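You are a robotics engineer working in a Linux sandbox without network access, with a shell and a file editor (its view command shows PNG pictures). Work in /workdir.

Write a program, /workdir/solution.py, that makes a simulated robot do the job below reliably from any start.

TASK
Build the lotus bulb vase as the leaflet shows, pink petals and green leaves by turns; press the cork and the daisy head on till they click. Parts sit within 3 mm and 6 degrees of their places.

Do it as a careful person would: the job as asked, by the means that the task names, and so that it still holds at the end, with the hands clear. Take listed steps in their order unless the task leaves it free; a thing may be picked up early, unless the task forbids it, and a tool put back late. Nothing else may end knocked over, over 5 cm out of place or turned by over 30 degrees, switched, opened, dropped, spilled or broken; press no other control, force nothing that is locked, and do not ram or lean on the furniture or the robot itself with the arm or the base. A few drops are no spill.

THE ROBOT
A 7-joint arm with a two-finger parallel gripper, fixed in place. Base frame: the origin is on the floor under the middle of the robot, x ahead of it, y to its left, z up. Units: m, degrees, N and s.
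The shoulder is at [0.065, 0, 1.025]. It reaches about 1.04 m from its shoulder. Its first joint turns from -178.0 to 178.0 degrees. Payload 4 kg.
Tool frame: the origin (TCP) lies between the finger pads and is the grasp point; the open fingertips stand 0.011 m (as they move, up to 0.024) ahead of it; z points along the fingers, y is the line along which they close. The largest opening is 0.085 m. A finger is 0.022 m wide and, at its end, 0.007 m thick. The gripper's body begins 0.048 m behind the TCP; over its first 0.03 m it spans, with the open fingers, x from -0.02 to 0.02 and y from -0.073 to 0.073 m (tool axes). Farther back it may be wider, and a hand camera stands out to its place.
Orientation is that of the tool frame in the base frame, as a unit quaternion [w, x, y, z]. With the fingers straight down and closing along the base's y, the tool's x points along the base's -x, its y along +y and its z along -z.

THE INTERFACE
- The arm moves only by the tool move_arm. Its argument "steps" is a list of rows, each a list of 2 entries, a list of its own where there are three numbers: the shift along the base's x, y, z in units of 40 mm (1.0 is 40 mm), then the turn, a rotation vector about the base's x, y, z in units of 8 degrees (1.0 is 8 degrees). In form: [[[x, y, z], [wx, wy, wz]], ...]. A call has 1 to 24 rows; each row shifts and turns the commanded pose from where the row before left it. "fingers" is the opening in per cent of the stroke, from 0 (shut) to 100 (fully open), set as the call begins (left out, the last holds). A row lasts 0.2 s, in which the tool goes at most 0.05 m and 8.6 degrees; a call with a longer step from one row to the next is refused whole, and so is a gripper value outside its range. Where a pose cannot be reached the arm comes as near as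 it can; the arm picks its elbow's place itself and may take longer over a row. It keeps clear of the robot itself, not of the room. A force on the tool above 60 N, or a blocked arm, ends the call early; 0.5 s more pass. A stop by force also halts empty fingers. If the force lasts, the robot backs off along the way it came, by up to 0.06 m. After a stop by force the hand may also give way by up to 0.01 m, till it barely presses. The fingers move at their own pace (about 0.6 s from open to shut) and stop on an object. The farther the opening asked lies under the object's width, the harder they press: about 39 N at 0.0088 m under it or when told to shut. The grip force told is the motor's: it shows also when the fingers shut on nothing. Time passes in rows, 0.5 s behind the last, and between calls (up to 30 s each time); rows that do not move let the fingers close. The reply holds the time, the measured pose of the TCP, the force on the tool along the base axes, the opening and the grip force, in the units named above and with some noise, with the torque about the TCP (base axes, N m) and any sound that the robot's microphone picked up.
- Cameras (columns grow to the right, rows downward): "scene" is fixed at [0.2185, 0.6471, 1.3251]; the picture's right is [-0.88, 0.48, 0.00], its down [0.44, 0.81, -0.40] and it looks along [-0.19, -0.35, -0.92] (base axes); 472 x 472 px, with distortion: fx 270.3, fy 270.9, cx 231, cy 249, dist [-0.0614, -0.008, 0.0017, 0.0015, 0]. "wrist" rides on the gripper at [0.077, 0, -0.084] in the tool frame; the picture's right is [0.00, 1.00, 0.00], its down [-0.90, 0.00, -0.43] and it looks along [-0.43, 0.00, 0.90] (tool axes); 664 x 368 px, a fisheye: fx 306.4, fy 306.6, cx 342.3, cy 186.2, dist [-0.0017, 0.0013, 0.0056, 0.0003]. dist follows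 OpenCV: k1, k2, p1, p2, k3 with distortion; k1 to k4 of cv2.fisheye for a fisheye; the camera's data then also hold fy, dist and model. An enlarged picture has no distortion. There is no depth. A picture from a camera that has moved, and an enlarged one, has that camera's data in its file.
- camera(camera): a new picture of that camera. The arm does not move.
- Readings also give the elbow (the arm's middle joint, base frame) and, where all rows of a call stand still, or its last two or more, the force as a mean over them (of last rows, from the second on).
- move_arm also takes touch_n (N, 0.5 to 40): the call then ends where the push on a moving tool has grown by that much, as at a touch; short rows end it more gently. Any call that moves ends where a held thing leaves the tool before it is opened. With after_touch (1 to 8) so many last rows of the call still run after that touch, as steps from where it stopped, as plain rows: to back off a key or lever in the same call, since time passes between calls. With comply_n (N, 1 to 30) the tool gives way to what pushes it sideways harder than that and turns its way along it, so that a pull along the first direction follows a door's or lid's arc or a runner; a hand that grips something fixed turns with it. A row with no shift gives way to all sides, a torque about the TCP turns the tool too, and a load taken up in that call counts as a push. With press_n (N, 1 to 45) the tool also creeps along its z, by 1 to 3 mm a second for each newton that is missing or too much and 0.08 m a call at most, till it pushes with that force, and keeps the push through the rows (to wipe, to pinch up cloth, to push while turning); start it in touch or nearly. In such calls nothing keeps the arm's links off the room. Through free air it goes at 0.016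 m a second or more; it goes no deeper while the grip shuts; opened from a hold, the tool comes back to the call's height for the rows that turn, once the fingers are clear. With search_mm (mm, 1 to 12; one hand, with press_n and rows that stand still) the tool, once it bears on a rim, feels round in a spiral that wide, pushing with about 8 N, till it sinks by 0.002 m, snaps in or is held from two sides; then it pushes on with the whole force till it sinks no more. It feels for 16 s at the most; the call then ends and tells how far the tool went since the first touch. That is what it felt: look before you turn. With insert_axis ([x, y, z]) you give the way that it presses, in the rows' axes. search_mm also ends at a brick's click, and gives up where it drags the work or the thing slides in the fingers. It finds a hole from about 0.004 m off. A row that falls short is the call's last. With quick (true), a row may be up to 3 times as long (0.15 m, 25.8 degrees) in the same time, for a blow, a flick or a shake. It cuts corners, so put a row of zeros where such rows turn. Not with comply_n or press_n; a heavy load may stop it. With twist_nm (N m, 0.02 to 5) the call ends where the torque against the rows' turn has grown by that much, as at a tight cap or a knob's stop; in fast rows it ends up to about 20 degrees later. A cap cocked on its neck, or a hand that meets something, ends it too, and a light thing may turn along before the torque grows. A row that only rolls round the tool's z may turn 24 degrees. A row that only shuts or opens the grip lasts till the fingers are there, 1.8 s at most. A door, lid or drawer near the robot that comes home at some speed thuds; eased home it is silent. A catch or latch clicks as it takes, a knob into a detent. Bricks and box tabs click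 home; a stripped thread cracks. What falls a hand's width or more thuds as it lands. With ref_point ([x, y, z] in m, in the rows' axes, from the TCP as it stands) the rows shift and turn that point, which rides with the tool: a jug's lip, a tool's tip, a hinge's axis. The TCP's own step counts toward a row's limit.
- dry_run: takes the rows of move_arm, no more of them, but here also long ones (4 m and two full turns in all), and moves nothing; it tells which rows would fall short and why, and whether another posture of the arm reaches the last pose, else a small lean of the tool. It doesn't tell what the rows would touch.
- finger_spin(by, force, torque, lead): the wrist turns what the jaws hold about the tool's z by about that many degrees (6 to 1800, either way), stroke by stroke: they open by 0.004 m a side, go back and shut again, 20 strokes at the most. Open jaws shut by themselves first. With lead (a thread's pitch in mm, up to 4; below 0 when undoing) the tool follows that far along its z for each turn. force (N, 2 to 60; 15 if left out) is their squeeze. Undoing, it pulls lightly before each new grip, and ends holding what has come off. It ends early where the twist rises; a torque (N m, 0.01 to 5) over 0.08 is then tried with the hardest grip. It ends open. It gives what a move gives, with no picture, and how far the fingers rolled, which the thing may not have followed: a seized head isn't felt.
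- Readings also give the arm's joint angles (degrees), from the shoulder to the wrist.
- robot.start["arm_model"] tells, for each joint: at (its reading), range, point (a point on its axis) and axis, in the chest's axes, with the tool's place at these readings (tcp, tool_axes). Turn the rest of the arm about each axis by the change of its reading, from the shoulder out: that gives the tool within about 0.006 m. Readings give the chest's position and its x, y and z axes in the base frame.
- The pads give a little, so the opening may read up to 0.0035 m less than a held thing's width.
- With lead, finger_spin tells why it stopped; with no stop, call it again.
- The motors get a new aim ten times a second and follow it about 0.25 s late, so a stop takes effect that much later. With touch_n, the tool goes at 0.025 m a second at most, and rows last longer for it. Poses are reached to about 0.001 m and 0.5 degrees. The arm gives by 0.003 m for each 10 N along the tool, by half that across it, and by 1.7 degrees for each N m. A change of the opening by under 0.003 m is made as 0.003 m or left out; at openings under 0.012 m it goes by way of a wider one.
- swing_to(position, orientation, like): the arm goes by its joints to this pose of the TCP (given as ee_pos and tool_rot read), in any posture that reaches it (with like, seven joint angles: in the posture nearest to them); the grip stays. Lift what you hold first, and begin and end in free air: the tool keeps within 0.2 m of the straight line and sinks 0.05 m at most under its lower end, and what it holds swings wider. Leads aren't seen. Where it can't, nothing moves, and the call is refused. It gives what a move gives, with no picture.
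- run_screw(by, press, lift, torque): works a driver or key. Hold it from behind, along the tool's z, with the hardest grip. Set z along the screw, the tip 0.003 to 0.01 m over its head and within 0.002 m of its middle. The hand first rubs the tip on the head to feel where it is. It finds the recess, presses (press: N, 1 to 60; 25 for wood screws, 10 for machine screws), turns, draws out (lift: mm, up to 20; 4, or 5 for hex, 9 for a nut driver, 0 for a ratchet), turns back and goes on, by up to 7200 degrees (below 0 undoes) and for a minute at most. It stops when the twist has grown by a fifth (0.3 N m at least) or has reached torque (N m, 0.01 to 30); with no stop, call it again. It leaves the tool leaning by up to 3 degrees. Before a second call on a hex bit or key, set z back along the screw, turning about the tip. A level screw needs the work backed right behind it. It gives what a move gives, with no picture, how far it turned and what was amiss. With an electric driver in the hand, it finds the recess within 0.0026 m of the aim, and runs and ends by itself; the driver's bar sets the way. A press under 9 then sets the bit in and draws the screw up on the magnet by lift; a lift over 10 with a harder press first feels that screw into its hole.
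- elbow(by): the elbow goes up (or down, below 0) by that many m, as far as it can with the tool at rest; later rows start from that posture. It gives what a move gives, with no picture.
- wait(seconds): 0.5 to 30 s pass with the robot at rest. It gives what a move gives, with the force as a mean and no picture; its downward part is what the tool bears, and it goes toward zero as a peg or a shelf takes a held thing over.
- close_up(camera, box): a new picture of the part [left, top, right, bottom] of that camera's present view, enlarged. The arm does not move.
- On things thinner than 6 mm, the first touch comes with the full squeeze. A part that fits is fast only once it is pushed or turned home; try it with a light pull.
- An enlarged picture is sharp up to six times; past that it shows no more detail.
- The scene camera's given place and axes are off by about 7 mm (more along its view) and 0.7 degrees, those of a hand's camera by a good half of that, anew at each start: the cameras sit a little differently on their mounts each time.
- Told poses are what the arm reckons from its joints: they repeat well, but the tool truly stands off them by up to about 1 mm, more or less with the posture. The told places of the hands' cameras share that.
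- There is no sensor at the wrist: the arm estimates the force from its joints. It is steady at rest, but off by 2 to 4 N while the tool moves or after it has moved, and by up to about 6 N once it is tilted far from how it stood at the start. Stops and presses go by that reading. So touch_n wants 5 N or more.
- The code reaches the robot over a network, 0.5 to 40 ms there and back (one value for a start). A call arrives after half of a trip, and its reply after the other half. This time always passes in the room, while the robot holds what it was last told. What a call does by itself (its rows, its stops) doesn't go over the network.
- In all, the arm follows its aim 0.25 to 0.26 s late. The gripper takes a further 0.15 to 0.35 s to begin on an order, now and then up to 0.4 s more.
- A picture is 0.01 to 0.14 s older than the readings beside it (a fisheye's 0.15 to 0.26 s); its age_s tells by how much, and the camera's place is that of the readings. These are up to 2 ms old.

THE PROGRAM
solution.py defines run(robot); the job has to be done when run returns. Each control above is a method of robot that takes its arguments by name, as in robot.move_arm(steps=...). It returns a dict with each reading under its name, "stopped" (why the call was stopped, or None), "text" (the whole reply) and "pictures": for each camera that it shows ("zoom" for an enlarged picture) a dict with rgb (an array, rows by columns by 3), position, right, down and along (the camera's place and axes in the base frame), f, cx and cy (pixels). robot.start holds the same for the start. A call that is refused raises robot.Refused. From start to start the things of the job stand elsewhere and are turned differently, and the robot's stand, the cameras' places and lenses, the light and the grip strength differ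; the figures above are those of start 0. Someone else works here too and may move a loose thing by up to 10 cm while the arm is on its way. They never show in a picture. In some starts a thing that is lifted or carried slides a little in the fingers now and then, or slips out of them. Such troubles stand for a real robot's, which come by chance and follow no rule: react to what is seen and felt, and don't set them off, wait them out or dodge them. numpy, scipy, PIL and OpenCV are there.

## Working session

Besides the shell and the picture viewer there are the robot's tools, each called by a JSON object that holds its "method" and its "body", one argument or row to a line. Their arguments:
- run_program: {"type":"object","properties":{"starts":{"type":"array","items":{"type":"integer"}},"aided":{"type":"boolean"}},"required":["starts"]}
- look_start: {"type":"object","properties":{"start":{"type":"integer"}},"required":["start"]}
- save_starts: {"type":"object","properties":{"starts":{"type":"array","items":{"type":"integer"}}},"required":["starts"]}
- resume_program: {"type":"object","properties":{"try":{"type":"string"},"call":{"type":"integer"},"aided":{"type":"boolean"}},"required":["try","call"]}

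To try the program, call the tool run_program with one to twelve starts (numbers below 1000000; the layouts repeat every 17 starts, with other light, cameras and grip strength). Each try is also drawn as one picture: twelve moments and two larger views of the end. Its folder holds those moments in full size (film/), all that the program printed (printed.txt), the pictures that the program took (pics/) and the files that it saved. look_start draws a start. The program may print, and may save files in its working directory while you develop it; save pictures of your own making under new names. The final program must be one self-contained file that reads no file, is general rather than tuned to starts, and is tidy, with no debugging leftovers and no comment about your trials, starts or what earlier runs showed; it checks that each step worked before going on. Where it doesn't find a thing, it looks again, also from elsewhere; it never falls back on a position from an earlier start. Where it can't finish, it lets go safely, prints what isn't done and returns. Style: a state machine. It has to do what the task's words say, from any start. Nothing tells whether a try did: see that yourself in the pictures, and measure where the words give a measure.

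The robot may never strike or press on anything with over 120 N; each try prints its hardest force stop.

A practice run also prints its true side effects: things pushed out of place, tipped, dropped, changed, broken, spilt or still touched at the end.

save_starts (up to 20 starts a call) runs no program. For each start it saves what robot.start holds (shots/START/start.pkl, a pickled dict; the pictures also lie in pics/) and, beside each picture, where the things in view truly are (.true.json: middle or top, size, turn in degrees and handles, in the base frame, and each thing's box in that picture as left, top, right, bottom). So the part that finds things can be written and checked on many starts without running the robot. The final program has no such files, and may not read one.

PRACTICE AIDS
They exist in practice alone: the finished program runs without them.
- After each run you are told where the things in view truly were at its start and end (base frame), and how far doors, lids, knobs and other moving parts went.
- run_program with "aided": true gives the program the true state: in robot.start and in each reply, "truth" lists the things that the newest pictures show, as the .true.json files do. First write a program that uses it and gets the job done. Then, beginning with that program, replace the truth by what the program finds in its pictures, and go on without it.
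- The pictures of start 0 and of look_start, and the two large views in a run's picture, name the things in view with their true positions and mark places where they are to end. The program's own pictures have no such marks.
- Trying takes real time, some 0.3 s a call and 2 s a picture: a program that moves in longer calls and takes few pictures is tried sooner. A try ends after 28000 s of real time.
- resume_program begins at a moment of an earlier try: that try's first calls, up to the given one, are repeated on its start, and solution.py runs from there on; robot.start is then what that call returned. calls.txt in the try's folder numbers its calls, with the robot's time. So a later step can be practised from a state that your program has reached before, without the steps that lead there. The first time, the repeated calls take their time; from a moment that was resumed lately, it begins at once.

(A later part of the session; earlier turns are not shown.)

```bash
cd /workdir; cat dev/hooks.py dev/stick_test.py; cat prof0.py; cat vis0.py; cat mont.py; cat lib0.py
```

```text
# ---- dev hooks
import pickle, sys
np.set_printoptions(precision=2, suppress=True, linewidth=200)
_N = [0]
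def _plain(o):
    return dict(rgb=o.rgb, fisheye=o.fisheye, focal=o.focal, centre=o.centre, hand=o.hand, opening=o.opening, mount=o.camera.mount,
                lens={k: v for k, v in o.camera.lens.items()} if o.fisheye else None)
_init = Shot.__init__
def _new(self, camera, picture):
    _init(self, camera, picture); _N[0] += 1; self.n = _N[0]
    d = _plain(self); d['rgb'] = cv2.imencode('.png', self.rgb)[1]
    if d['lens']: d['lens']['rgb'] = d['lens']['rgb'].shape
    pickle.dump(d, open('shot%03d.pkl' % self.n, 'wb'))
Shot.__init__ = _new
def overlay(shot, items, name):
    im = shot.rgb[:, :, ::-1].copy()
    for shape, pose in items:
        for u in shot.project(place(pose, shot.outline(shape, pose)[0])):
            cv2.circle(im, tuple(np.round(u * 16).astype(int).tolist()), 14, (255, 255, 0), -1, cv2.LINE_AA, 4)
    cv2.imwrite('o%03d_%s.jpg' % (shot.n, name), im)
def simple_travel(arm, goal, zs):
    az = lambda p: azimuth(origin(p) - arm.shoulder)
    y0 = az(arm.pose) + wrap(hand_yaw(arm.pose) - az(arm.pose))
    if abs(arm.joints[6]) > 120 and (y0 - az(arm.pose)) * arm.joints[6] < 0: y0 += 360 * np.sign(arm.joints[6])
    y1 = az(goal) + wrap(hand_yaw(goal) - az(goal))
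    a = origin(arm.pose).copy(); b = origin(goal).copy(); a[2] = max(a[2], zs); b[2] = max(b[2], zs)
    P = [frame(hand_turn(y0 + (y1 - y0) * t, unit(-axis_of(arm.pose) * (1 - t) - axis_of(goal) * t)), a + (b - a) * t) for t in np.linspace(0, 1, 6)]
    ok = arm.follow(P + [goal])
    if not ok or gap(arm.pose, goal)[0] > .003: print('travel', arm.stopped, gap(arm.pose, goal), arm.joints)
def view_pose(cam, R, X, dist):
    return frame(R, X - R @ (origin(cam.mount) + dist * axis_of(cam.mount)))
def test_calibrate(robot, arm, cam):
    t = [t for t in robot.start['truth'] if 'disc' in t['name']][0]
    D = frame(turn(UP, t['yaw']), t['centre'][:2] + [.78]); az = azimuth(origin(D) - arm.shoulder); shots = []; S = []
    arm.take(robot.elbow(by=.3)); arm.aim = arm.pose
    for yaw, tw, tl in ((130, 180, 10), (70, 90, 18), (0, 180, 25), (-70, -90, 18), (-130, 0, 0)):
        simple_travel(arm, view_pose(cam, hand_turn(az + yaw, tipped(az + tw, tl)), origin(D), .24), .9)
        s = cam.zoom(origin(D), .075); p, sup = fit(Disc(), D, [s], (9, 9, 9, 3, 3, 3), (7, 5, 3, 1.5, .5, .3)); shots.append(s); S.append(p)
    D = cam.calibrate(shots, S); m = inverse(NOMINAL_MOUNT) @ cam.mount
    print('mount', origin(m) * 1000, np.degrees(turn_of(m[:3, :3])), origin(D) * 1000)
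    return D
def run(robot):
    arm = Arm(robot); cam = Camera(arm)
    D = test_calibrate(robot, arm, cam)
    sticks = [t for t in robot.start['truth'] if 'stick' in t['name']]
    sticks.sort(key=lambda t: 'leaf' in t['name'])
    arm.grip(.032)
    for t, slot in zip(sticks, (0, 2, 4, 6, 1, 3, 5, 7)):
        shape = PETAL if 'petal' in t['name'] else LEAF
        S = frame(turn(UP, t['yaw']), t['centre'][:2] + [D[2, 3] - .012])
        if S[:3, 1] @ np.array([-1, 1, 0]) > 0: S = S @ frame(turn(UP, 180))
        lean = 10; sf = shape.size - 0.044
        hold = hand_at(turn([1, 0, 0], 20 - lean) @ hand_turn(90), np.array([0, 0, sf]), .024)
        pre = S @ hold @ frame(origin=[0, 0, -.055])
        simple_travel(arm, pre, .93)
        s = cam.zoom(place(S, [0, 0, shape.size / 2]), .045)
        S, sup = fit(shape, S, [s], (2, 2, .3, 2.5, .3, 3)); overlay(s, [(shape, S)], 'pick')
        arm.follow([S @ hold @ frame(origin=[0, 0, -.02]), S @ hold], step=.015); arm.settle(S @ hold, .0005, [0, 0, .02])
        arm.grip(0); w = arm.opening; inhand = inverse(arm.pose) @ S
        arm.follow([shifted(arm.pose, .03 * axis_of(S))], step=.01)
        M = Disc.mouth(D, slot); H = shifted(M, .005 * axis_of(M)) @ inverse(inhand)
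        simple_travel(arm, H, .92); arm.rest()
        s = cam.zoom(origin(M) + .01 * UP, .06)
        D2, sd = fit(Disc(), D, [s], (1, 1, .3, .2, .2, 1)); S2, ss = fit(shape, s.hand @ inhand, [s], (2, 2, 2, 3, 3, 3)); overlay(s, [(shape, S2), (Disc(), D2)], 'hover')
        d = inverse(s.hand @ inhand) @ S2
        print(slot, 'sup %.2f %.2f %.2f w %.1f' % (sup, sd, ss, w * 1000), 'dD', (origin(D2) - origin(D)) * 1000, 'dS', origin(d) * 1000, np.degrees(turn_of(d[:3, :3])))
        inhand = inverse(s.hand) @ S2; M = Disc.mouth(D2, slot)
        at = lambda h: shifted(M, h * axis_of(M)) @ inverse(inhand)
        off = lambda: origin(inverse(M) @ arm.pose @ inhand) * 1000
        arm.follow([at(.001)]); ok = arm.settle(at(.001), .00025, origin(inhand), axis_of(M)); o0 = off(); f0 = arm.force
        arm.follow([at(-.003)], step=.002, touch_n=6); o1 = off(); st = arm.stopped
        if not st: arm.follow([at(-.02)], step=.002, touch_n=6)
        print('   ', ok, o0, o1, off(), st, (arm.force - f0) @ M[:3, :3])
        s = cam.zoom(origin(M) + .01 * UP, .06); S3, ss = fit(shape, s.hand @ inhand, [s], (2, 2, 2, 3, 3, 3)); D3, sd = fit(Disc(), D2, [s], (1, 1, .3, .2, .2, 1)); overlay(s, [(shape, S3), (Disc(), D3)], 'in')
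        d = inverse(Disc.mouth(D3, slot)) @ S3; print('    in', origin(d) * 1000, np.degrees(turn_of(d[:3, :3])), 'dD', (origin(D3) - origin(D2)) * 1000); D = D3
        if off()[2] > -4:
            arm.send([STILL] * 2, press_n=10, search_mm=2, insert_axis=(-axis_of(M)).tolist()); arm.aim = arm.pose
            print('    search', off(), arm.stopped, arm.text.split('\n')[0][:200])
        arm.grip(.032); arm.follow([shifted(arm.pose, .06 * axis_of(M))], step=.015)
from vis0 import *
import sys
d1,_=pickle.load(open('tmp/cal1.pkl','rb'))
def frame(a):
    a=unit(a); x=unit(np.cross([0.3,0.9,0.1],a)); return np.stack([x,np.cross(a,x),a],1)
def lathe_samples(prof,rims,eye,step=1.5):
    """returns (segment idx, s, phi, isrim) visible from eye (body frame, mm)"""
    S=[]; er=np.hypot(*eye[:2]); ph=np.arctan2(eye[1],eye[0])
    for i in range(len(prof)-1):
        a,b=prof[i],prof[i+1]; L=np.linalg.norm(b-a); n=np.array([b[1]-a[1],a[0]-b[0]])/L
        if abs(n[0])<.05: continue
        c=(n[0]*a[0]-n[1]*(eye[2]-a[1]))/(n[0]*er)
        if abs(c)<1:
            m=max(1,int(L/step))
            for s in (np.arange(m)+.5)/m:
                S+=[(i,s,ph+np.arccos(c),0),(i,s,ph-np.arccos(c),0)]
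    for i in rims:
        m=max(12,int(2*np.pi*prof[i,0]/step)); S+=[(min(i,len(prof)-2),float(i==len(prof)-1),k*2*np.pi/m,1) for k in range(m)]
    S=np.array(S); X,T=lathe_pts(prof,S)
    P=X[:,None]+unit(eye-X)[:,None]*np.arange(0.7,80,0.7)[None,:,None]
    z=np.maximum.accumulate(prof[:,1])+np.arange(len(prof))*1e-6
    ins=np.hypot(P[...,0],P[...,1])<np.interp(P[...,2],z,prof[:,0],left=0,right=0)-0.08
    return S[~ins.any(1)]
def lathe_pts(prof,S):
    i=S[:,0].astype(int); q=prof[i]+(prof[i+1]-prof[i])*S[:,1:2]; e=np.c_[np.cos(S[:,2]),np.sin(S[:,2])]; dq=unit(prof[i+1]-prof[i])
    X=np.c_[e*q[:,:1],q[:,1]]; T=np.where(S[:,3:]>0,np.c_[-e[:,1],e[:,0],0*i],np.c_[e*dq[:,:1],dq[:,1]])
    return X,T
def fit(name,files,prof,rims,pos,axis,dd,tilt=False,ws=(14,8,5,4),keep=None,fixz=True,sig=1.0):
    V=[View(f) for f in files]; [v.set(dd) for v in V]; prof=np.array(prof,float); p0=prof.copy(); pos=np.array(pos)*1000.; R=frame(axis); E=np.zeros((len(V),3))
    for it,w in enumerate(ws):
        O=[]
        for v,e in zip(V,E):
            S=lathe_samples(prof,rims,(v.p*1000-pos-e)@R)
            if keep: S=S[keep(lathe_pts(prof,S)[0])]
            X,T=lathe_pts(prof,S); O.append((S,)+edges(v,(X@R.T+pos+e)/1000,T@R.T,w))
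        n=prof.size
        def res(y):
            pr=prof+y[5:5+n].reshape(-1,2); RR=R@rv([y[3]/50,y[4]/50,0]); o=[]
            for v,(S,u,nn,ok),e in zip(V,O,y[5+n:].reshape(-1,3)):
                X,_=lathe_pts(pr,S); o.append(((v.proj((X@RR.T+pos+y[:3]+e)/1000)-u)*nn).sum(1)[ok])
            return np.r_[np.concatenate(o),(pr-p0).ravel()/(sig if it else .1),y[3:5]*(0.01 if tilt else 100),y[5+n:]/.3]
        y=least_squares(res,np.r_[np.zeros(5+n),E.ravel()],loss='cauchy',f_scale=max(w/5,.7)).x
        md=np.median(abs(res(y))); prof=prof+y[5:5+n].reshape(-1,2); pos=pos+y[:3]; R=R@rv([y[3]/50,y[4]/50,0]); E=y[5+n:].reshape(-1,3)
    print(name,pos,R[:,2],md,E.ravel()); print(np.round(prof,2).tolist())
    ims=[]
    for v,e in zip(V,E):
        S=lathe_samples(prof,rims,(v.p*1000-pos-e)@R); ims.append(cv2.resize(draw(v,(lathe_pts(prof,S)[0]@R.T+pos+e)/1000,None),(450,450),interpolation=cv2.INTER_AREA))
    return ims
if __name__=='__main__':
    r='runs/009_start1/'; I=[]
    I+=fit('cork',[r+'cork2.pkl',r+'cork1.pkl'],[(8.3,0),(9.5,2.5),(9.5,10),(13.5,10),(13.5,20.8),(12.5,22)],[0,3],[.5985,.361,.782],[0,0,-1],d1)
    I+=fit('daisy',[r+f'daisy{i}.pkl' for i in (0,2,1)],[(8,11),(8,19),(4.5,22)],[1,2],[.5465,.157,.768],[0,0,1],d1,keep=lambda X:X[:,2]>12)[:2]
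    I+=fit('stem',[r+f'stem{i}.pkl' for i in (0,2,1)],[(2,14),(2,33),(4,33),(6.25,36),(6.25,47),(4,50),(2,50),(2,67),(3,67),(4.3,70),(2,70),(2,77),(1.5,78)],[5,9,12],[.5605,.26,.768],[0,0,1],d1,tilt=True)[:2]
    pr=[(30*np.cos(t),45+30*np.sin(t)) for t in np.radians(np.arange(-50,41,10))]+[(19,71),(15.5,78),(13.3,85),(13.2,88),(13.2,109),(12.6,110)]
    I+=fit('bulb',[r+f'bulb{i}.pkl' for i in (0,2,1)],pr,[15],[.5015,.3,.77],[0,0,1],d1)[:2]
    cv2.imwrite('tmp/m.png',np.vstack([np.hstack(I[:4]),np.hstack(I[4:])]))
import numpy as np, cv2, pickle
from scipy.spatial.transform import Rotation as Rot
from scipy.optimize import least_squares
np.set_printoptions(precision=3,suppress=True,linewidth=200)
def unit(v): v=np.asarray(v,float); return v/np.linalg.norm(v,axis=-1,keepdims=True)
def rv(v): return Rot.from_rotvec(v).as_matrix()
def quat2R(q): return Rot.from_quat([q[1],q[2],q[3],q[0]]).as_matrix()
class View:
    def __init__(s,fn):
        P,s.truth,s.rd=pickle.load(open(fn,'rb')); s.P=P
        s.rgb=P['rgb']; s.img=cv2.GaussianBlur(P['rgb'].astype(np.float32),(0,0),0.8)
        s.f,s.c=P['f'],np.array([P['cx'],P['cy']])
        s.R0=Rot.from_matrix(np.stack([P['right'],P['down'],P['along']],1)).as_matrix(); s.p0=np.array(P['position'])
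        s.set(np.zeros(6))
    def set(s,d): s.R=s.R0@rv(d[3:6]); s.p=s.p0+s.R0@d[:3]
    def proj(s,X):
        c=(np.asarray(X)-s.p)@s.R; return s.f*c[...,:2]/c[...,2:]+s.c
    def ray(s,uv):
        uv=np.asarray(uv,float); c=np.concatenate([(uv-s.c)/s.f,np.ones(uv.shape[:-1]+(1,))],-1); return unit(c@s.R.T)
    def at_z(s,uv,z):
        d=s.ray(uv); return s.p+d*((z-s.p[2])/d[...,2:])
def edges(v,X,T,w,pol=None):
    u=v.proj(X); t=unit(v.proj(X+T*1e-4)-u); n=np.stack([t[:,1],-t[:,0]],1)
    o=np.arange(-w-1,w+1.1,0.5)
    pr=0
    for k in (-1.5,0,1.5):
        g=(u[:,None]+o[None,:,None]*n[:,None]+k*t[:,None]).astype(np.float32)
        pr=pr+cv2.remap(v.img,g[...,0],g[...,1],cv2.INTER_LINEAR,borderMode=cv2.BORDER_REPLICATE)/3
    d=pr[:,2:]-pr[:,:-2]; o=o[1:-1]
    g=np.linalg.norm(d,axis=2) if pol is None else np.maximum(d.sum(2)*np.asarray(pol).reshape(-1,1),0)/1.7
    i=np.argmax(g[:,1:-1]*np.exp(-0.5*(o[1:-1]/(1.5*w))**2),1)+1; a=np.arange(len(u))
    l,m,r=g[a,i-1],g[a,i],g[a,i+1]
    off=o[i]+0.5*np.clip(0.5*(l-r)/np.minimum(l-2*m+r,-1e-6),-1,1)
    ok=(m>4)&(u.min(1)>w+2)&(u.max(1)<v.img.shape[0]-w-3)&(m>=l)&(m>=r)
    return u+off[:,None]*n,n,ok
def circle(r,z,n=48):
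    a=np.arange(n)*2*np.pi/n
    return np.c_[r*np.cos(a),r*np.sin(a),np.full(n,z)],np.c_[-np.sin(a),np.cos(a),0*a]
def seg(a,b,n):
    a=np.array(a,float);b=np.array(b,float); s=(np.arange(n)+1)/(n+1)
    return a+s[:,None]*(b-a),np.tile(unit(b-a),(n,1))
def draw(v,X,fn,scale=1,col=(0,255,255)):
    im=cv2.resize(v.rgb[:,:,::-1].copy(),None,fx=scale,fy=scale,interpolation=cv2.INTER_CUBIC)
    for u in v.proj(X): cv2.circle(im,tuple(np.round(((u+.5)*scale-.5)*16).astype(int)),16,col,-1,cv2.LINE_AA,4)
    if fn: cv2.imwrite(fn,im)
    return im
import sys,cv2,numpy as np
out=sys.argv[1]; cols=int(sys.argv[2]); sz=int(sys.argv[3]); fs=sys.argv[4:]
ims=[]
for f in fs:
    a=cv2.imread(f); h,w=a.shape[:2]; s=sz/max(h,w); a=cv2.resize(a,None,fx=s,fy=s,interpolation=cv2.INTER_AREA if s<1 else cv2.INTER_CUBIC)
    cv2.putText(a,f.split('/')[-1][:-4],(4,14),0,0.5,(255,0,255),1); ims.append(a)
H=max(a.shape[0] for a in ims); W=max(a.shape[1] for a in ims)
rows=(len(ims)+cols-1)//cols
M=np.zeros((rows*H,cols*W,3),np.uint8)
for i,a in enumerate(ims): M[i//cols*H:i//cols*H+a.shape[0],i%cols*W:i%cols*W+a.shape[1]]=a
cv2.imwrite(out,M)
import numpy as np, cv2, pickle
from scipy.spatial.transform import Rotation as Rot
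def quat2R(q): return Rot.from_quat([q[1],q[2],q[3],q[0]]).as_matrix()
def R2quat(R):
    q=Rot.from_matrix(R).as_quat(); return [float(q[3]),float(q[0]),float(q[1]),float(q[2])]
def unit(v): v=np.asarray(v,float); return v/np.linalg.norm(v)
def rotv(v,deg): return Rot.from_rotvec(unit(v)*np.radians(deg)).as_matrix()
DOWN=np.diag([-1.,1.,-1.])
def down(yaw): return rotv([0,0,1],yaw)@DOWN
class Arm:
    def __init__(s,robot):
        s.r=robot; s.last=robot.start; s.n=0
    @property
    def p(s): return np.array(s.last['ee_pos'])
    @property
    def R(s): return quat2R(s.last['tool_rot'])
    def go(s,p=None,R=None,v=0.04,w=7.5,**kw):
        p=s.p if p is None else np.array(p,float); R=s.R if R is None else R
        d=p-s.p; rv=np.degrees(Rot.from_matrix(R@s.R.T).as_rotvec())
        n=max(1,int(np.ceil(max(np.linalg.norm(d)/v,np.linalg.norm(rv)/w))))
        row=[list(d/n/0.04),list(rv/n/8)]
        while n>0:
            k=min(n,24); n-=k
            s.last=s.r.move_arm(steps=[row]*k,**kw)
            if s.last['stopped']: print('STOP',s.last['stopped']); break
        return s.last
    def pic(s,name,cam='wrist',box=None):
        r=s.r.camera(camera=cam) if box is None else s.r.close_up(camera=cam,box=box)
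        P=list(r['pictures'].values())[0]
        pickle.dump((P,r.get('truth'),{k:v for k,v in s.last.items() if k not in('pictures','truth')}),open(name+'.pkl','wb'))
        cv2.imwrite(name+'.png',P['rgb'][:,:,::-1])
        return P
def look_R(along,up=(0,0,1)):
    """tool orientation so that camera looks along 'along' and picture's up is 'up'"""
    a=unit(along); d=-np.array(up,float); d=unit(d-a*(d@a)); r=np.cross(d,a)
    C=np.stack([r,d,a],1)
    Ct=np.stack([[0,1,0],unit([-.9027,0,-.4304]),unit([-.4304,0,.9027])],1)
    return C@Ct.T
CAM=np.array([0.077,0,-0.084])
def box_at(P,X,half):
    """box in the wrist picture round the world point X"""
    v=np.array(X)-P['position']; c=np.array([v@P['right'],v@P['down'],v@P['along']])
    r=np.hypot(c[0],c[1]); th=np.arctan2(r,c[2]); k=P['dist']
    td=th*(1+k[0]*th**2+k[1]*th**4+k[2]*th**6+k[3]*th**8)
    u=P['cx']+P['f']*td*c[0]/max(r,1e-9); w=P['cy']+P['fy']*td*c[1]/max(r,1e-9)
    return [int(u-half),int(w-half),int(u+half),int(w+half)]

def yaw_of(R): 
    x=R[:,0]-R[:,2]*R[2,0]/(R[2,2]-1); return np.degrees(np.arctan2(-x[1],-x[0]))
def lean(yaw,z):
    z=unit(z); ax=np.cross([0,0,-1],z); s=np.linalg.norm(ax)
    return (rotv(ax,np.degrees(np.arctan2(s,-z[2]))) if s>1e-9 else np.eye(3))@down(yaw)
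def travel(a,p,R,zs=0.97):
    p=np.array(p); az=lambda q:np.degrees(np.arctan2(q[1],q[0]-.06))
    y0=(yaw_of(a.R)-az(a.p))%360-360+az(a.p); y1=(yaw_of(R)-az(p))%360-360+az(p)
    if a.p[2]<zs: a.go([a.p[0],a.p[1],zs])
    p0=a.p; p1=np.array([p[0],p[1],max(zs,p[2])]); z0=a.R[:,2]; n=int(abs(y1-y0)/90)+1
    for k in range(1,n+1):
        t=k/n; a.go(p0+(p1-p0)*t,lean(y0+(y1-y0)*t,z0+(R[:,2]-z0)*t))
    a.go(p,R)
```

View /workdir/start0/pics/000_scene.png

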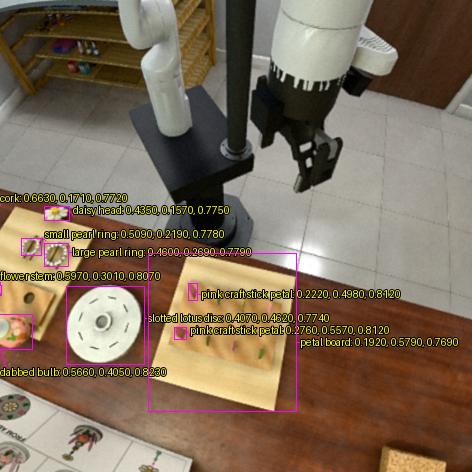

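View /workdir/start0/pics/000_wrist.png

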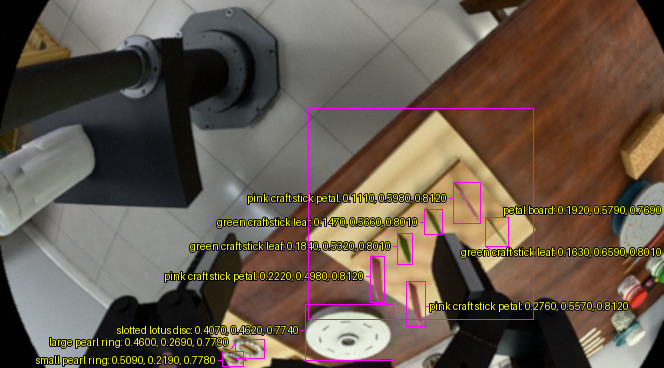

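```bash
cd /workdir; ls shots/0 shots/0/pics runs/005_start5 runs/009_start14 runs/011_start13 runs/012_start3 pics; python3 -c "
import json
d=json.load(open('shots/0/pics/000_scene.true.json'))
d=d if isinstance(d,list) else d.get('things',d)
for t in d: print(t)
"
```

```text
pics:

runs/005_start5:
bulb.pkl
bulb.png
calls.txt
cork.pkl
cork.png
daisy.pkl
daisy.png
disc55.pkl
disc55.png
disc90.pkl
disc90.png
film
film.png
petals.pkl
petals.png
pics
printed.txt
rings.pkl
rings.png
rings90.pkl
rings90.png
solution.py
stem.pkl
stem.png

runs/009_start14:
bulb0.pkl
bulb0.png
bulb1.pkl
bulb1.png
bulb2.pkl
bulb2.png
calls.txt
film
film.png
pics
printed.txt
solution.py

runs/011_start13:
calls.txt
film
film.png
hand0.pkl
hand0.png
hand1.pkl
hand1.png
hand2.pkl
hand2.png
hand3.pkl
hand3.png
pics
printed.txt
solution.py

runs/012_start3:
calls.txt
film
film.png
hand0.pkl
hand0.png
hand1.pkl
hand1.png
hand2.pkl
hand2.png
hand3.pkl
hand3.png
pics
printed.txt
solution.py

shots/0:
pics
start.pkl

shots/0/pics:
000_scene.json
000_scene.png
000_scene.true.json
000_wrist.json
000_wrist.png
000_wrist.true.json
{'name': 'slotted lotus disc', 'centre': [0.407, 0.462, 0.774], 'size': [0.15, 0.15, 0.028], 'yaw': 140.0, 'tilt': 0, 'foot_top_z': [0.76, 0.788], 'box': [66, 286, 144, 364]}
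{'name': 'pink craft stick petal', 'centre': [0.111, 0.598, 0.812], 'size': [0.018, 0.002, 0.088], 'yaw': 48.0, 'tilt': 3, 'foot_top_z': [0.768, 0.856]}
{'name': 'green craft stick leaf', 'centre': [0.184, 0.532, 0.801], 'size': [0.018, 0.002, 0.066], 'yaw': 48.0, 'tilt': 0, 'foot_top_z': [0.768, 0.834]}
{'name': 'green craft stick leaf', 'centre': [0.147, 0.566, 0.801], 'size': [0.018, 0.002, 0.066], 'yaw': 48.0, 'tilt': 0, 'foot_top_z': [0.768, 0.834]}
{'name': 'pink craft stick petal', 'centre': [0.222, 0.498, 0.812], 'size': [0.018, 0.002, 0.088], 'yaw': 48.0, 'tilt': 3, 'foot_top_z': [0.768, 0.856], 'box': [188, 283, 197, 300]}
{'name': 'green craft stick leaf', 'centre': [0.163, 0.659, 0.801], 'size': [0.018, 0.002, 0.066], 'yaw': 48.0, 'tilt': 0, 'foot_top_z': [0.768, 0.834]}
{'name': 'pink craft stick petal', 'centre': [0.276, 0.557, 0.812], 'size': [0.018, 0.002, 0.088], 'yaw': 48.0, 'tilt': 3, 'foot_top_z': [0.768, 0.856], 'box': [174, 327, 186, 339]}
{'name': 'large pearl ring', 'centre': [0.46, 0.269, 0.779], 'size': [0.055, 0.052, 0.008], 'yaw': -45.0, 'tilt': 0, 'foot_top_z': [0.775, 0.783], 'box': [44, 243, 68, 266]}
{'name': 'dabbed bulb', 'centre': [0.566, 0.405, 0.823], 'size': [0.06, 0.06, 0.11], 'yaw': 107.0, 'tilt': 0, 'foot_top_z': [0.768, 0.878], 'box': [-22, 314, 32, 349]}
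{'name': 'small pearl ring', 'centre': [0.509, 0.219, 0.778], 'size': [0.044, 0.042, 0.006], 'yaw': -45.0, 'tilt': 0, 'foot_top_z': [0.775, 0.781], 'box': [21, 238, 41, 255]}
{'name': 'flower stem', 'centre': [0.597, 0.301, 0.807], 'size': [0.013, 0.013, 0.078], 'yaw': -45.0, 'tilt': 0, 'foot_top_z': [0.768, 0.846], 'box': [-25, 285, 1, 295]}
{'name': 'cork', 'centre': [0.663, 0.171, 0.772], 'size': [0.027, 0.027, 0.022], 'yaw': 66.0, 'tilt': 67, 'foot_top_z': [0.751, 0.792], 'box': [-38, 253, -24, 266]}
{'name': 'daisy head', 'centre': [0.435, 0.157, 0.775], 'size': [0.056, 0.056, 0.022], 'yaw': 100.0, 'tilt': 27, 'foot_top_z': [0.747, 0.802], 'box': [44, 206, 69, 220]}
{'name': 'petal board', 'centre': [0.192, 0.579, 0.769], 'size': [0.24, 0.26, 0.018], 'yaw': -42.0, 'tilt': 0, 'foot_top_z': [0.76, 0.778], 'box': [148, 253, 296, 411]}
```

```bash
cd /workdir; ls runs/009_start1/*.png; python3 mont.py tmp/m.png 4 400 runs/005_start5/{bulb,cork,daisy,rings,rings90,stem,petals}.png runs/009_start14/bulb{0,1,2}.png runs/009_start1/{cork1,daisy1}.png
```

```text
runs/009_start1/bulb0.png
runs/009_start1/bulb1.png
runs/009_start1/bulb2.png
runs/009_start1/cork0.png
runs/009_start1/cork1.png
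runs/009_start1/cork2.png
runs/009_start1/daisy0.png
runs/009_start1/daisy1.png
runs/009_start1/daisy2.png
runs/009_start1/film.png
runs/009_start1/leaf0.png
runs/009_start1/petal0.png
runs/009_start1/petal1.png
runs/009_start1/ringL.png
runs/009_start1/ringS.png
runs/009_start1/stem0.png
runs/009_start1/stem1.png
runs/009_start1/stem2.png
```

View /workdir/tmp/m.png

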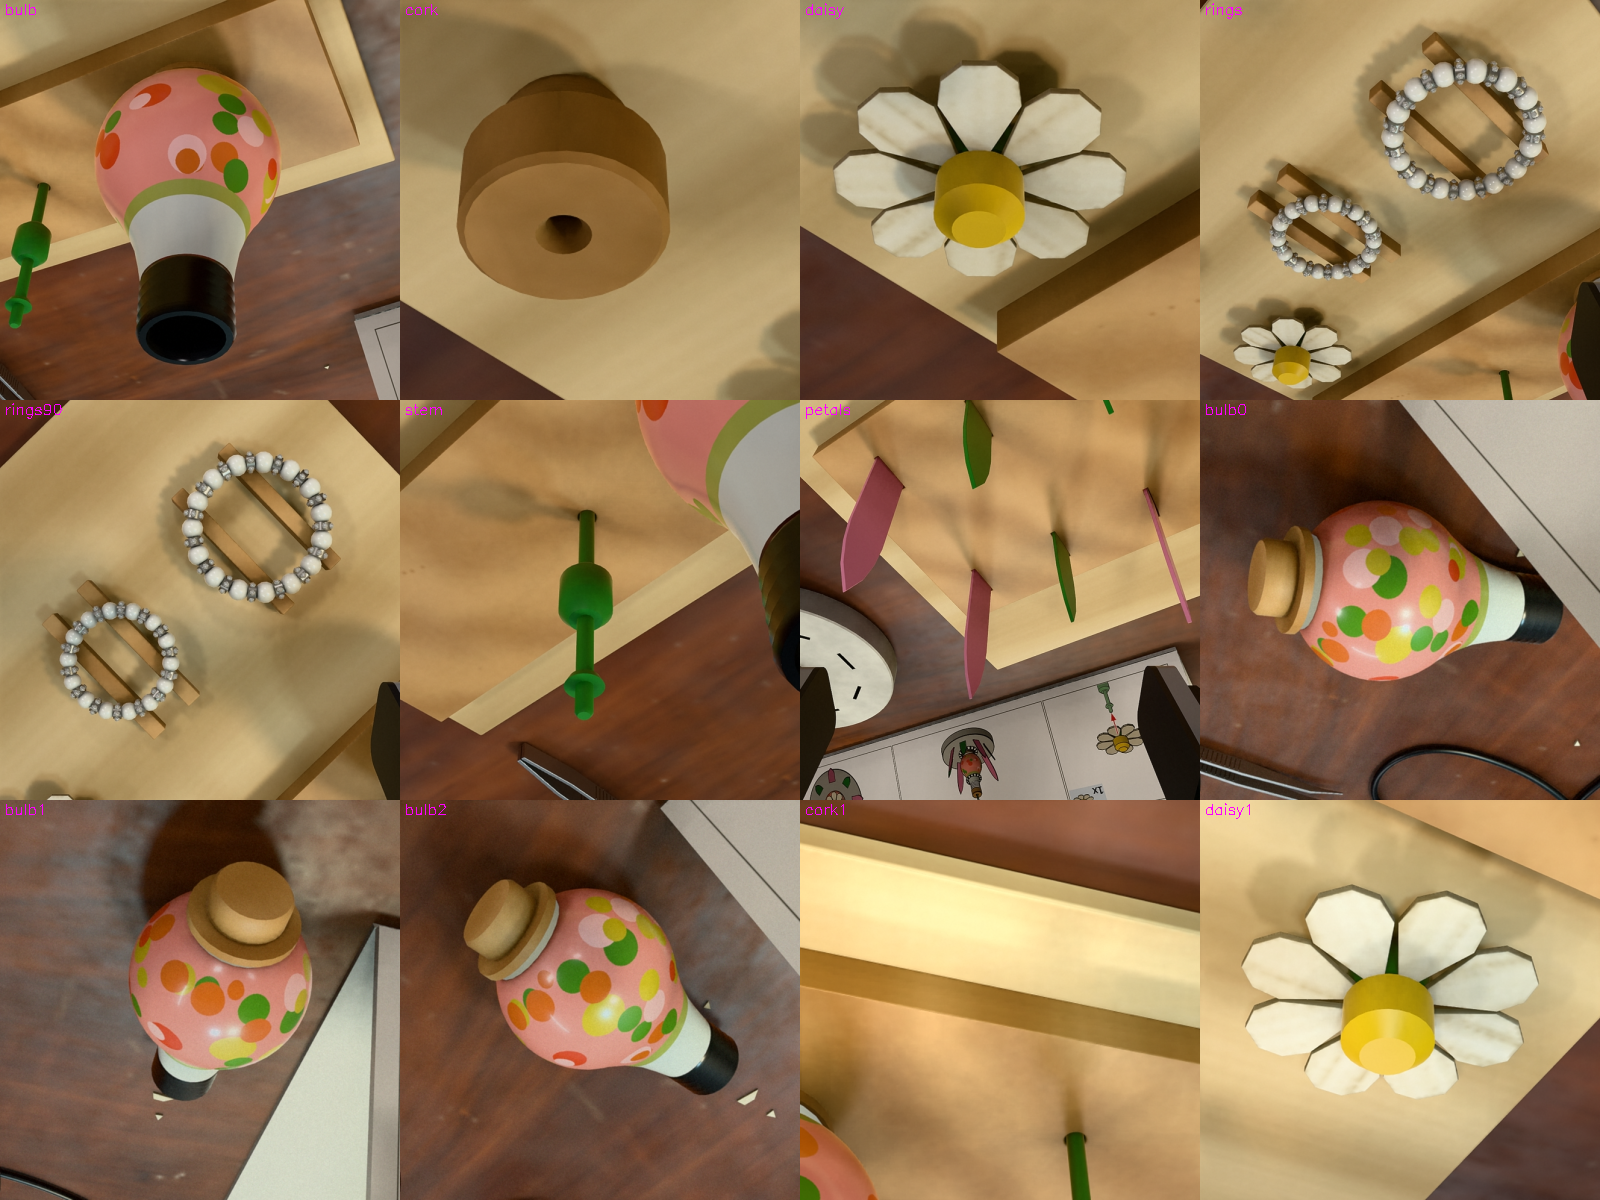

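```bash
cd /workdir; cat > t.py <<'E'
import json,pickle,numpy as np,glob
for n in range(17):
    T={}
    for c in ('scene','wrist'):
        d=json.load(open(f'shots/{n}/pics/000_{c}.true.json'))
        for t in d: T[t['name']]=t
    s=f'{n:2d}'
    for k,ab in (('slotted lotus disc','disc'),('dabbed bulb','bulb'),('cork','cork'),('daisy head','daisy'),('flower stem','stem'),('large pearl ring','L'),('small pearl ring','S')):
        t=T.get(k)
        if t is None: s+=f' | {ab} ?'; continue
        c=t['centre']; s+=f" | {ab} {c[0]:.2f},{c[1]:.2f}"+(f",{c[2]:.3f} t{t['tilt']} y{t['yaw']:.0f}" if ab in('bulb','cork','daisy') else '')+f" r{np.hypot(c[0]-.06,c[1]):.2f}"
    print(s)
    if n==0: print([k for k in T])
E
python3 t.py; cat runs/013_start1/printed.txt | head -40
```

```text
mount [ 1.78 -3.12 -7.75] [-0.01  0.07  0.09] [377.54 406.95 780.73]
0 sup 0.47 0.98 0.68 w 18.0 dD [-0.05  0.36  0.24] dS [ 0.88 -0.21  0.18] [-0.88 -0.99  0.65]
    True [-0.01 -0.22  0.86] [ 0.11  0.64 -1.64] [  0.3   -0.35 -12.89] None [ 0.28 -0.73  1.97]
    in [  0.08  -0.71 -13.11] [0.54 0.04 1.18] dD [-0.01  0.01 -0.17]
2 sup 0.51 0.92 0.66 w 18.0 dD [ 0.   -0.16  0.27] dS [ 1.06 -0.87  0.43] [-0.7  -1.1   0.84]
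    False [-0.02 -0.5   0.65] [-0.77  0.68 -2.46] [-0.12  0.38 -7.37] None [-1.11 -0.95 -0.77]
    in [-0.03  1.22 -7.42] [0.52 0.04 0.15] dD [-1.12 -0.31  0.09]
4 sup 0.29 0.87 0.64 w 18.0 dD [ 1.08 -0.12 -0.17] dS [ 0.21 -0.89  0.4 ] [ 0.14 -0.48  0.7 ]
    True [-0.07  0.08  0.55] [ 0.13  0.62 -0.88] [ -0.12   0.06 -13.02] None [ 0.22 -0.53  2.47]
    in [ -0.2    0.04 -12.4 ] [-0.02 -0.16  0.01] dD [0.07 0.1  0.08]
6 sup 0.41 0.75 0.78 w 18.0 dD [ 0.27  0.15 -0.3 ] dS [ 0.01 -2.03  0.27] [-1.71 -0.57  0.62]
    False [ 0.45 -0.14  0.99] [-0.28 -0.05 -2.78] [  0.07   0.25 -13.8 ] None [ 0.51 -0.64  3.17]
    in [  0.04   1.02 -14.51] [ 0.09 -0.09  0.42] dD [0.03 0.37 0.02]
1 sup 0.42 0.86 0.78 w 18.0 dD [-0.41  0.13  0.12] dS [-0.16 -1.28 -0.16] [-1.03 -0.   -0.21]
    True [-0.13 -0.    0.35] [-0.43  0.31 -0.18] [-0.06 -0.25 -1.02] None [ 0.09 -0.8   1.3 ]
    in [-0.33 -0.32 -1.04] [-0.07 -0.05 -0.13] dD [ 0.05 -0.31  0.01]
    search [ -0.17   0.18 -14.17] stopped in row 2: it sank and bears again, or is held from two sides; the commanded pose is now the measured one time: 177.4
3 sup 0.58 0.90 0.84 w 18.0 dD [ 0.04 -0.3   0.08] dS [ 0.55 -0.09  0.05] [-0.85 -1.39 -0.07]
    False [-0.49 -0.01  1.05] [ 0.52  0.07 -1.05] [ -0.11  -0.23 -14.22] None [-1.89 -2.63  1.59]
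    in [ -0.18   0.2  -14.36] [0.3  0.27 0.1 ] dD [-0.03  0.3  -0.09]
5 sup 0.66 0.78 0.81 w 18.0 dD [0.23 0.01 0.12] dS [-0.13 -0.82 -0.1 ] [-0.67  0.03  0.32]
    False [-0.18  0.78  0.26] [ 0.27  0.09 -2.74] [ -0.43  -0.22 -13.83] None [ 0.41 -0.34  1.47]
    in [ -0.54  -0.07 -13.97] [0.28 0.43 0.86] dD [-0.27 -0.21 -0.05]
7 sup 0.48 0.81 0.90 w 18.0 dD [ 0.28  0.08 -0.06] dS [-0.05  0.07 -0.89] [-1.31  0.02  0.04]
    True [-0.04  0.1   0.62] [-0.13 -0.32 -2.25] [ -0.47  -0.67 -14.62] None [-0.23 -0.83  0.55]
    in [  0.07   0.17 -14.96] [ 0.77 -0.61 -0.13] dD [ 0.05  0.01 -0.07]Traceback (most recent call last):
  File "/workdir/t.py", line 6, in <module>
    for t in d: T[t['name']]=t
                  ~^^^^^^^^
TypeError: string indices must be integers, not 'str'
```

```bash
cd /workdir; sed -i "s/for t in d: T/for t in (d if isinstance(d,list) else d['things']): T/" t.py; python3 t.py
```

```text
 0 | disc 0.41,0.46 r0.58 | bulb 0.57,0.41,0.823 t0 y107 r0.65 | cork 0.66,0.17,0.772 t67 y66 r0.63 | daisy 0.43,0.16,0.775 t27 y100 r0.41 | stem 0.60,0.30 r0.62 | L 0.46,0.27 r0.48 | S 0.51,0.22 r0.50
['slotted lotus disc', 'pink craft stick petal', 'green craft stick leaf', 'large pearl ring', 'dabbed bulb', 'small pearl ring', 'flower stem', 'cork', 'daisy head', 'petal board']
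 1 | disc 0.38,0.41 r0.52 | bulb 0.50,0.30,0.825 t0 y-47 r0.53 | cork 0.60,0.36,0.771 t180 y75 r0.65 | daisy 0.55,0.16,0.779 t0 y-47 r0.51 | stem 0.56,0.26 r0.56 | L 0.42,0.23 r0.43 | S 0.47,0.18 r0.45
 2 | disc 0.45,0.41 r0.57 | bulb 0.76,0.43,0.786 t105 y136 r0.82 | cork 0.60,0.10,0.779 t0 y177 r0.55 | daisy 0.43,0.24,0.771 t0 y-7 r0.44 | stem 0.67,0.28 r0.67 | L 0.53,0.26 r0.54 | S 0.58,0.21 r0.56
 3 | disc 0.55,0.32 r0.58 | bulb 0.69,0.25,0.823 t0 y-145 r0.68 | cork 0.65,-0.05,0.779 t0 y-32 r0.59 | daisy 0.75,0.02,0.779 t0 y-40 r0.69 | stem ? | L 0.59,0.11 r0.54 | S 0.64,0.06 r0.58
 4 | disc 0.42,0.47 r0.59 | bulb 0.56,0.37,0.825 t0 y-48 r0.62 | cork 0.55,0.14,0.779 t0 y-14 r0.51 | daisy 0.72,0.33,0.771 t0 y-32 r0.74 | stem 0.62,0.33 r0.65 | L 0.48,0.31 r0.52 | S 0.53,0.26 r0.53
 5 | disc 0.51,0.34 r0.56 | bulb 0.60,0.19,0.825 t0 y-46 r0.57 | cork 0.58,-0.01,0.779 t0 y-67 r0.52 | daisy 0.65,0.05,0.779 t0 y-46 r0.59 | stem 0.66,0.15 r0.62 | L 0.52,0.12 r0.48 | S 0.57,0.07 r0.52
 6 | disc 0.46,0.30 r0.50 | bulb 0.61,0.21,0.825 t0 y-46 r0.59 | cork 0.76,0.14,0.779 t0 y72 r0.71 | daisy 0.73,0.20,0.775 t27 y-53 r0.70 | stem 0.67,0.17 r0.63 | L 0.53,0.14 r0.49 | S 0.57,0.09 r0.52
 7 | disc 0.59,0.35 r0.64 | bulb 0.83,0.33,0.786 t105 y-49 r0.84 | cork 0.70,-0.02,0.779 t0 y-143 r0.64 | daisy 0.58,0.11,0.779 t0 y94 r0.53 | stem 0.77,0.20 r0.74 | L 0.64,0.16 r0.60 | S 0.69,0.11 r0.64
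 8 | disc 0.43,0.39 r0.54 | bulb 0.74,0.37,0.787 t105 y-18 r0.77 | cork 0.72,0.18,0.772 t67 y-6 r0.68 | daisy 0.44,0.17,0.779 t0 y61 r0.41 | stem 0.63,0.26 r0.62 | L 0.49,0.23 r0.49 | S 0.54,0.18 r0.51
 9 | disc 0.37,0.34 r0.46 | bulb 0.49,0.23,0.825 t0 y-45 r0.49 | cork 0.51,0.01,0.779 t0 y-39 r0.45 | daisy 0.55,0.09,0.779 t0 y-45 r0.49 | stem 0.56,0.19 r0.53 | L 0.42,0.16 r0.39 | S 0.47,0.11 r0.42
10 | disc 0.41,0.37 r0.51 | bulb 0.54,0.27,0.825 t0 y-45 r0.55 | cork 0.65,0.28,0.772 t90 y153 r0.65 | daisy 0.53,0.03,0.779 t0 y57 r0.47 | stem 0.60,0.23 r0.58 | L 0.46,0.20 r0.45 | S 0.51,0.15 r0.47
11 | disc 0.49,0.34 r0.55 | bulb 0.60,0.19,0.825 t0 y-45 r0.57 | cork 0.67,0.05,0.779 t0 y-107 r0.62 | daisy 0.70,0.20,0.771 t0 y-134 r0.67 | stem ? | L 0.52,0.12 r0.48 | S 0.57,0.07 r0.52
12 | disc 0.47,0.30 r0.50 | bulb 0.60,0.18,0.825 t0 y-42 r0.57 | cork 0.67,0.20,0.779 t0 y31 r0.64 | daisy 0.42,0.10,0.771 t0 y-7 r0.38 | stem ? | L 0.52,0.10 r0.48 | S 0.58,0.06 r0.52
13 | disc 0.46,0.42 r0.58 | bulb 0.78,0.42,0.786 t104 y-65 r0.84 | cork 0.77,0.23,0.772 t67 y-125 r0.75 | daisy 0.50,0.18,0.779 t0 y-120 r0.47 | stem 0.67,0.30 r0.68 | L 0.53,0.27 r0.54 | S 0.58,0.22 r0.56
14 | disc 0.39,0.36 r0.49 | bulb 0.68,0.37,0.786 t105 y-53 r0.72 | cork 0.38,0.17,0.779 t0 y-129 r0.36 | daisy 0.49,0.03,0.771 t0 y159 r0.43 | stem 0.59,0.23 r0.58 | L 0.45,0.20 r0.44 | S 0.50,0.15 r0.47
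15 | disc 0.56,0.38 r0.63 | bulb 0.70,0.29,0.825 t0 y-43 r0.71 | cork 0.64,0.10,0.779 t0 y-123 r0.59 | daisy 0.76,0.15,0.779 t0 y-43 r0.72 | stem ? | L 0.63,0.22 r0.61 | S 0.68,0.17 r0.65
16 | disc 0.51,0.34 r0.56 | bulb 0.75,0.30,0.786 t104 y137 r0.75 | cork 0.52,0.03,0.779 t0 y31 r0.46 | daisy 0.45,0.09,0.779 t0 y-134 r0.40 | stem 0.66,0.15 r0.62 | L 0.53,0.12 r0.48 | S 0.58,0.07 r0.52
```

```bash
cd /workdir; cat > t.py <<'E'
import json,numpy as np
np.set_printoptions(precision=1,suppress=True,linewidth=200)
for n in range(17):
    L=[]
    for c in ('scene','wrist'):
        d=json.load(open(f'shots/{n}/pics/000_{c}.true.json'))
        L+=(d if isinstance(d,list) else d['things'])
    T={t['name']:t for t in L}
    def rel(b,t):
        a=np.radians(b['yaw']); R=np.array([[np.cos(a),np.sin(a)],[-np.sin(a),np.cos(a)]]); return np.round(R@(np.array(t['centre'][:2])-b['centre'][:2])*1000).astype(int).tolist()
    b=[t for k,t in T.items() if 'trimm' in k]; s=f'{n} '
    if b:
        b=b[0]; s+=f"{b['size']} y{b['yaw']} "+' '.join(f"{k[:7]}{rel(b,T[k])}" for k in ('large pearl ring','small pearl ring','flower stem','dabbed bulb','cork','daisy head','slotted lotus disc') if k in T)
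    if n<4 and 'petal board' in T: s+='\n    '+str(sorted({tuple(rel(T['petal board'],t))+(t['name'][0],) for t in L if 'stick' in t['name']}))
    print(s)
print({t['name'] for t in L})
E
python3 t.py; python3 mont.py tmp/m.png 3 520 runs/009_start1/{daisy0,daisy2,ringL,ringS,cork2,bulb1}.png
```

```text
0 
    [(-75, 40, 'g'), (-73, -40, 'p'), (-25, -40, 'g'), (26, -40, 'g'), (76, -40, 'p'), (77, 40, 'p')]
1 [0.24, 0.26, 0.02] y-47.0 large p[-64, -45] small p[6, -45] flower [10, 75] dabbed [-59, 59] cork[-38, 172] daisy h[76, -5] slotted[-222, 42]
2 
    [(-75, 40, 'g'), (-73, -40, 'p'), (-26, -40, 'g'), (-24, 40, 'p'), (25, -40, 'g'), (26, 40, 'g'), (77, -39, 'p'), (77, 40, 'p')]
3 
    [(-74, 41, 'g'), (-73, -40, 'p'), (-25, -39, 'g'), (-23, 41, 'p'), (25, -40, 'g'), (26, 40, 'g'), (77, -40, 'p'), (77, 40, 'p')]
4 
5 
6 [0.24, 0.26, 0.02] y-46.0 large p[-65, -44] small p[5, -45] flower [11, 76] dabbed [-59, 61] cork[101, 121] daisy h[35, 141] slotted[-222, 16]
7 
8 
9 [0.24, 0.26, 0.02] y-45.0 large p[-65, -45] small p[5, -45] flower [10, 75] dabbed [-60, 60] cork[106, -88] daisy h[76, -5] slotted[-226, 47]
10 [0.24, 0.26, 0.02] y-45.0 large p[-64, -45] small p[5, -45] flower [10, 75] dabbed [-60, 60] cork[8, 149] daisy h[107, -117] slotted[-221, 45]
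11 
12 
13 
14 
15 [0.24, 0.26, 0.02] y-43.0 large p[-65, -45] small p[5, -45] dabbed [-60, 59] cork[21, -127] daisy h[76, -5] slotted[-228, 24]
16 [0.24, 0.26, 0.02] y-43.0 large p[-65, -44] small p[5, -45] flower [9, 75] dabbed [-33, 242] cork[-10, -113] daisy h[-103, -115] slotted[-231, 100]
{'flower stem', 'daisy head', 'pink craft stick petal', 'slotted lotus disc', 'trimmings board', 'cork', 'green craft stick leaf', 'small pearl ring', 'dabbed bulb', 'large pearl ring'}
```

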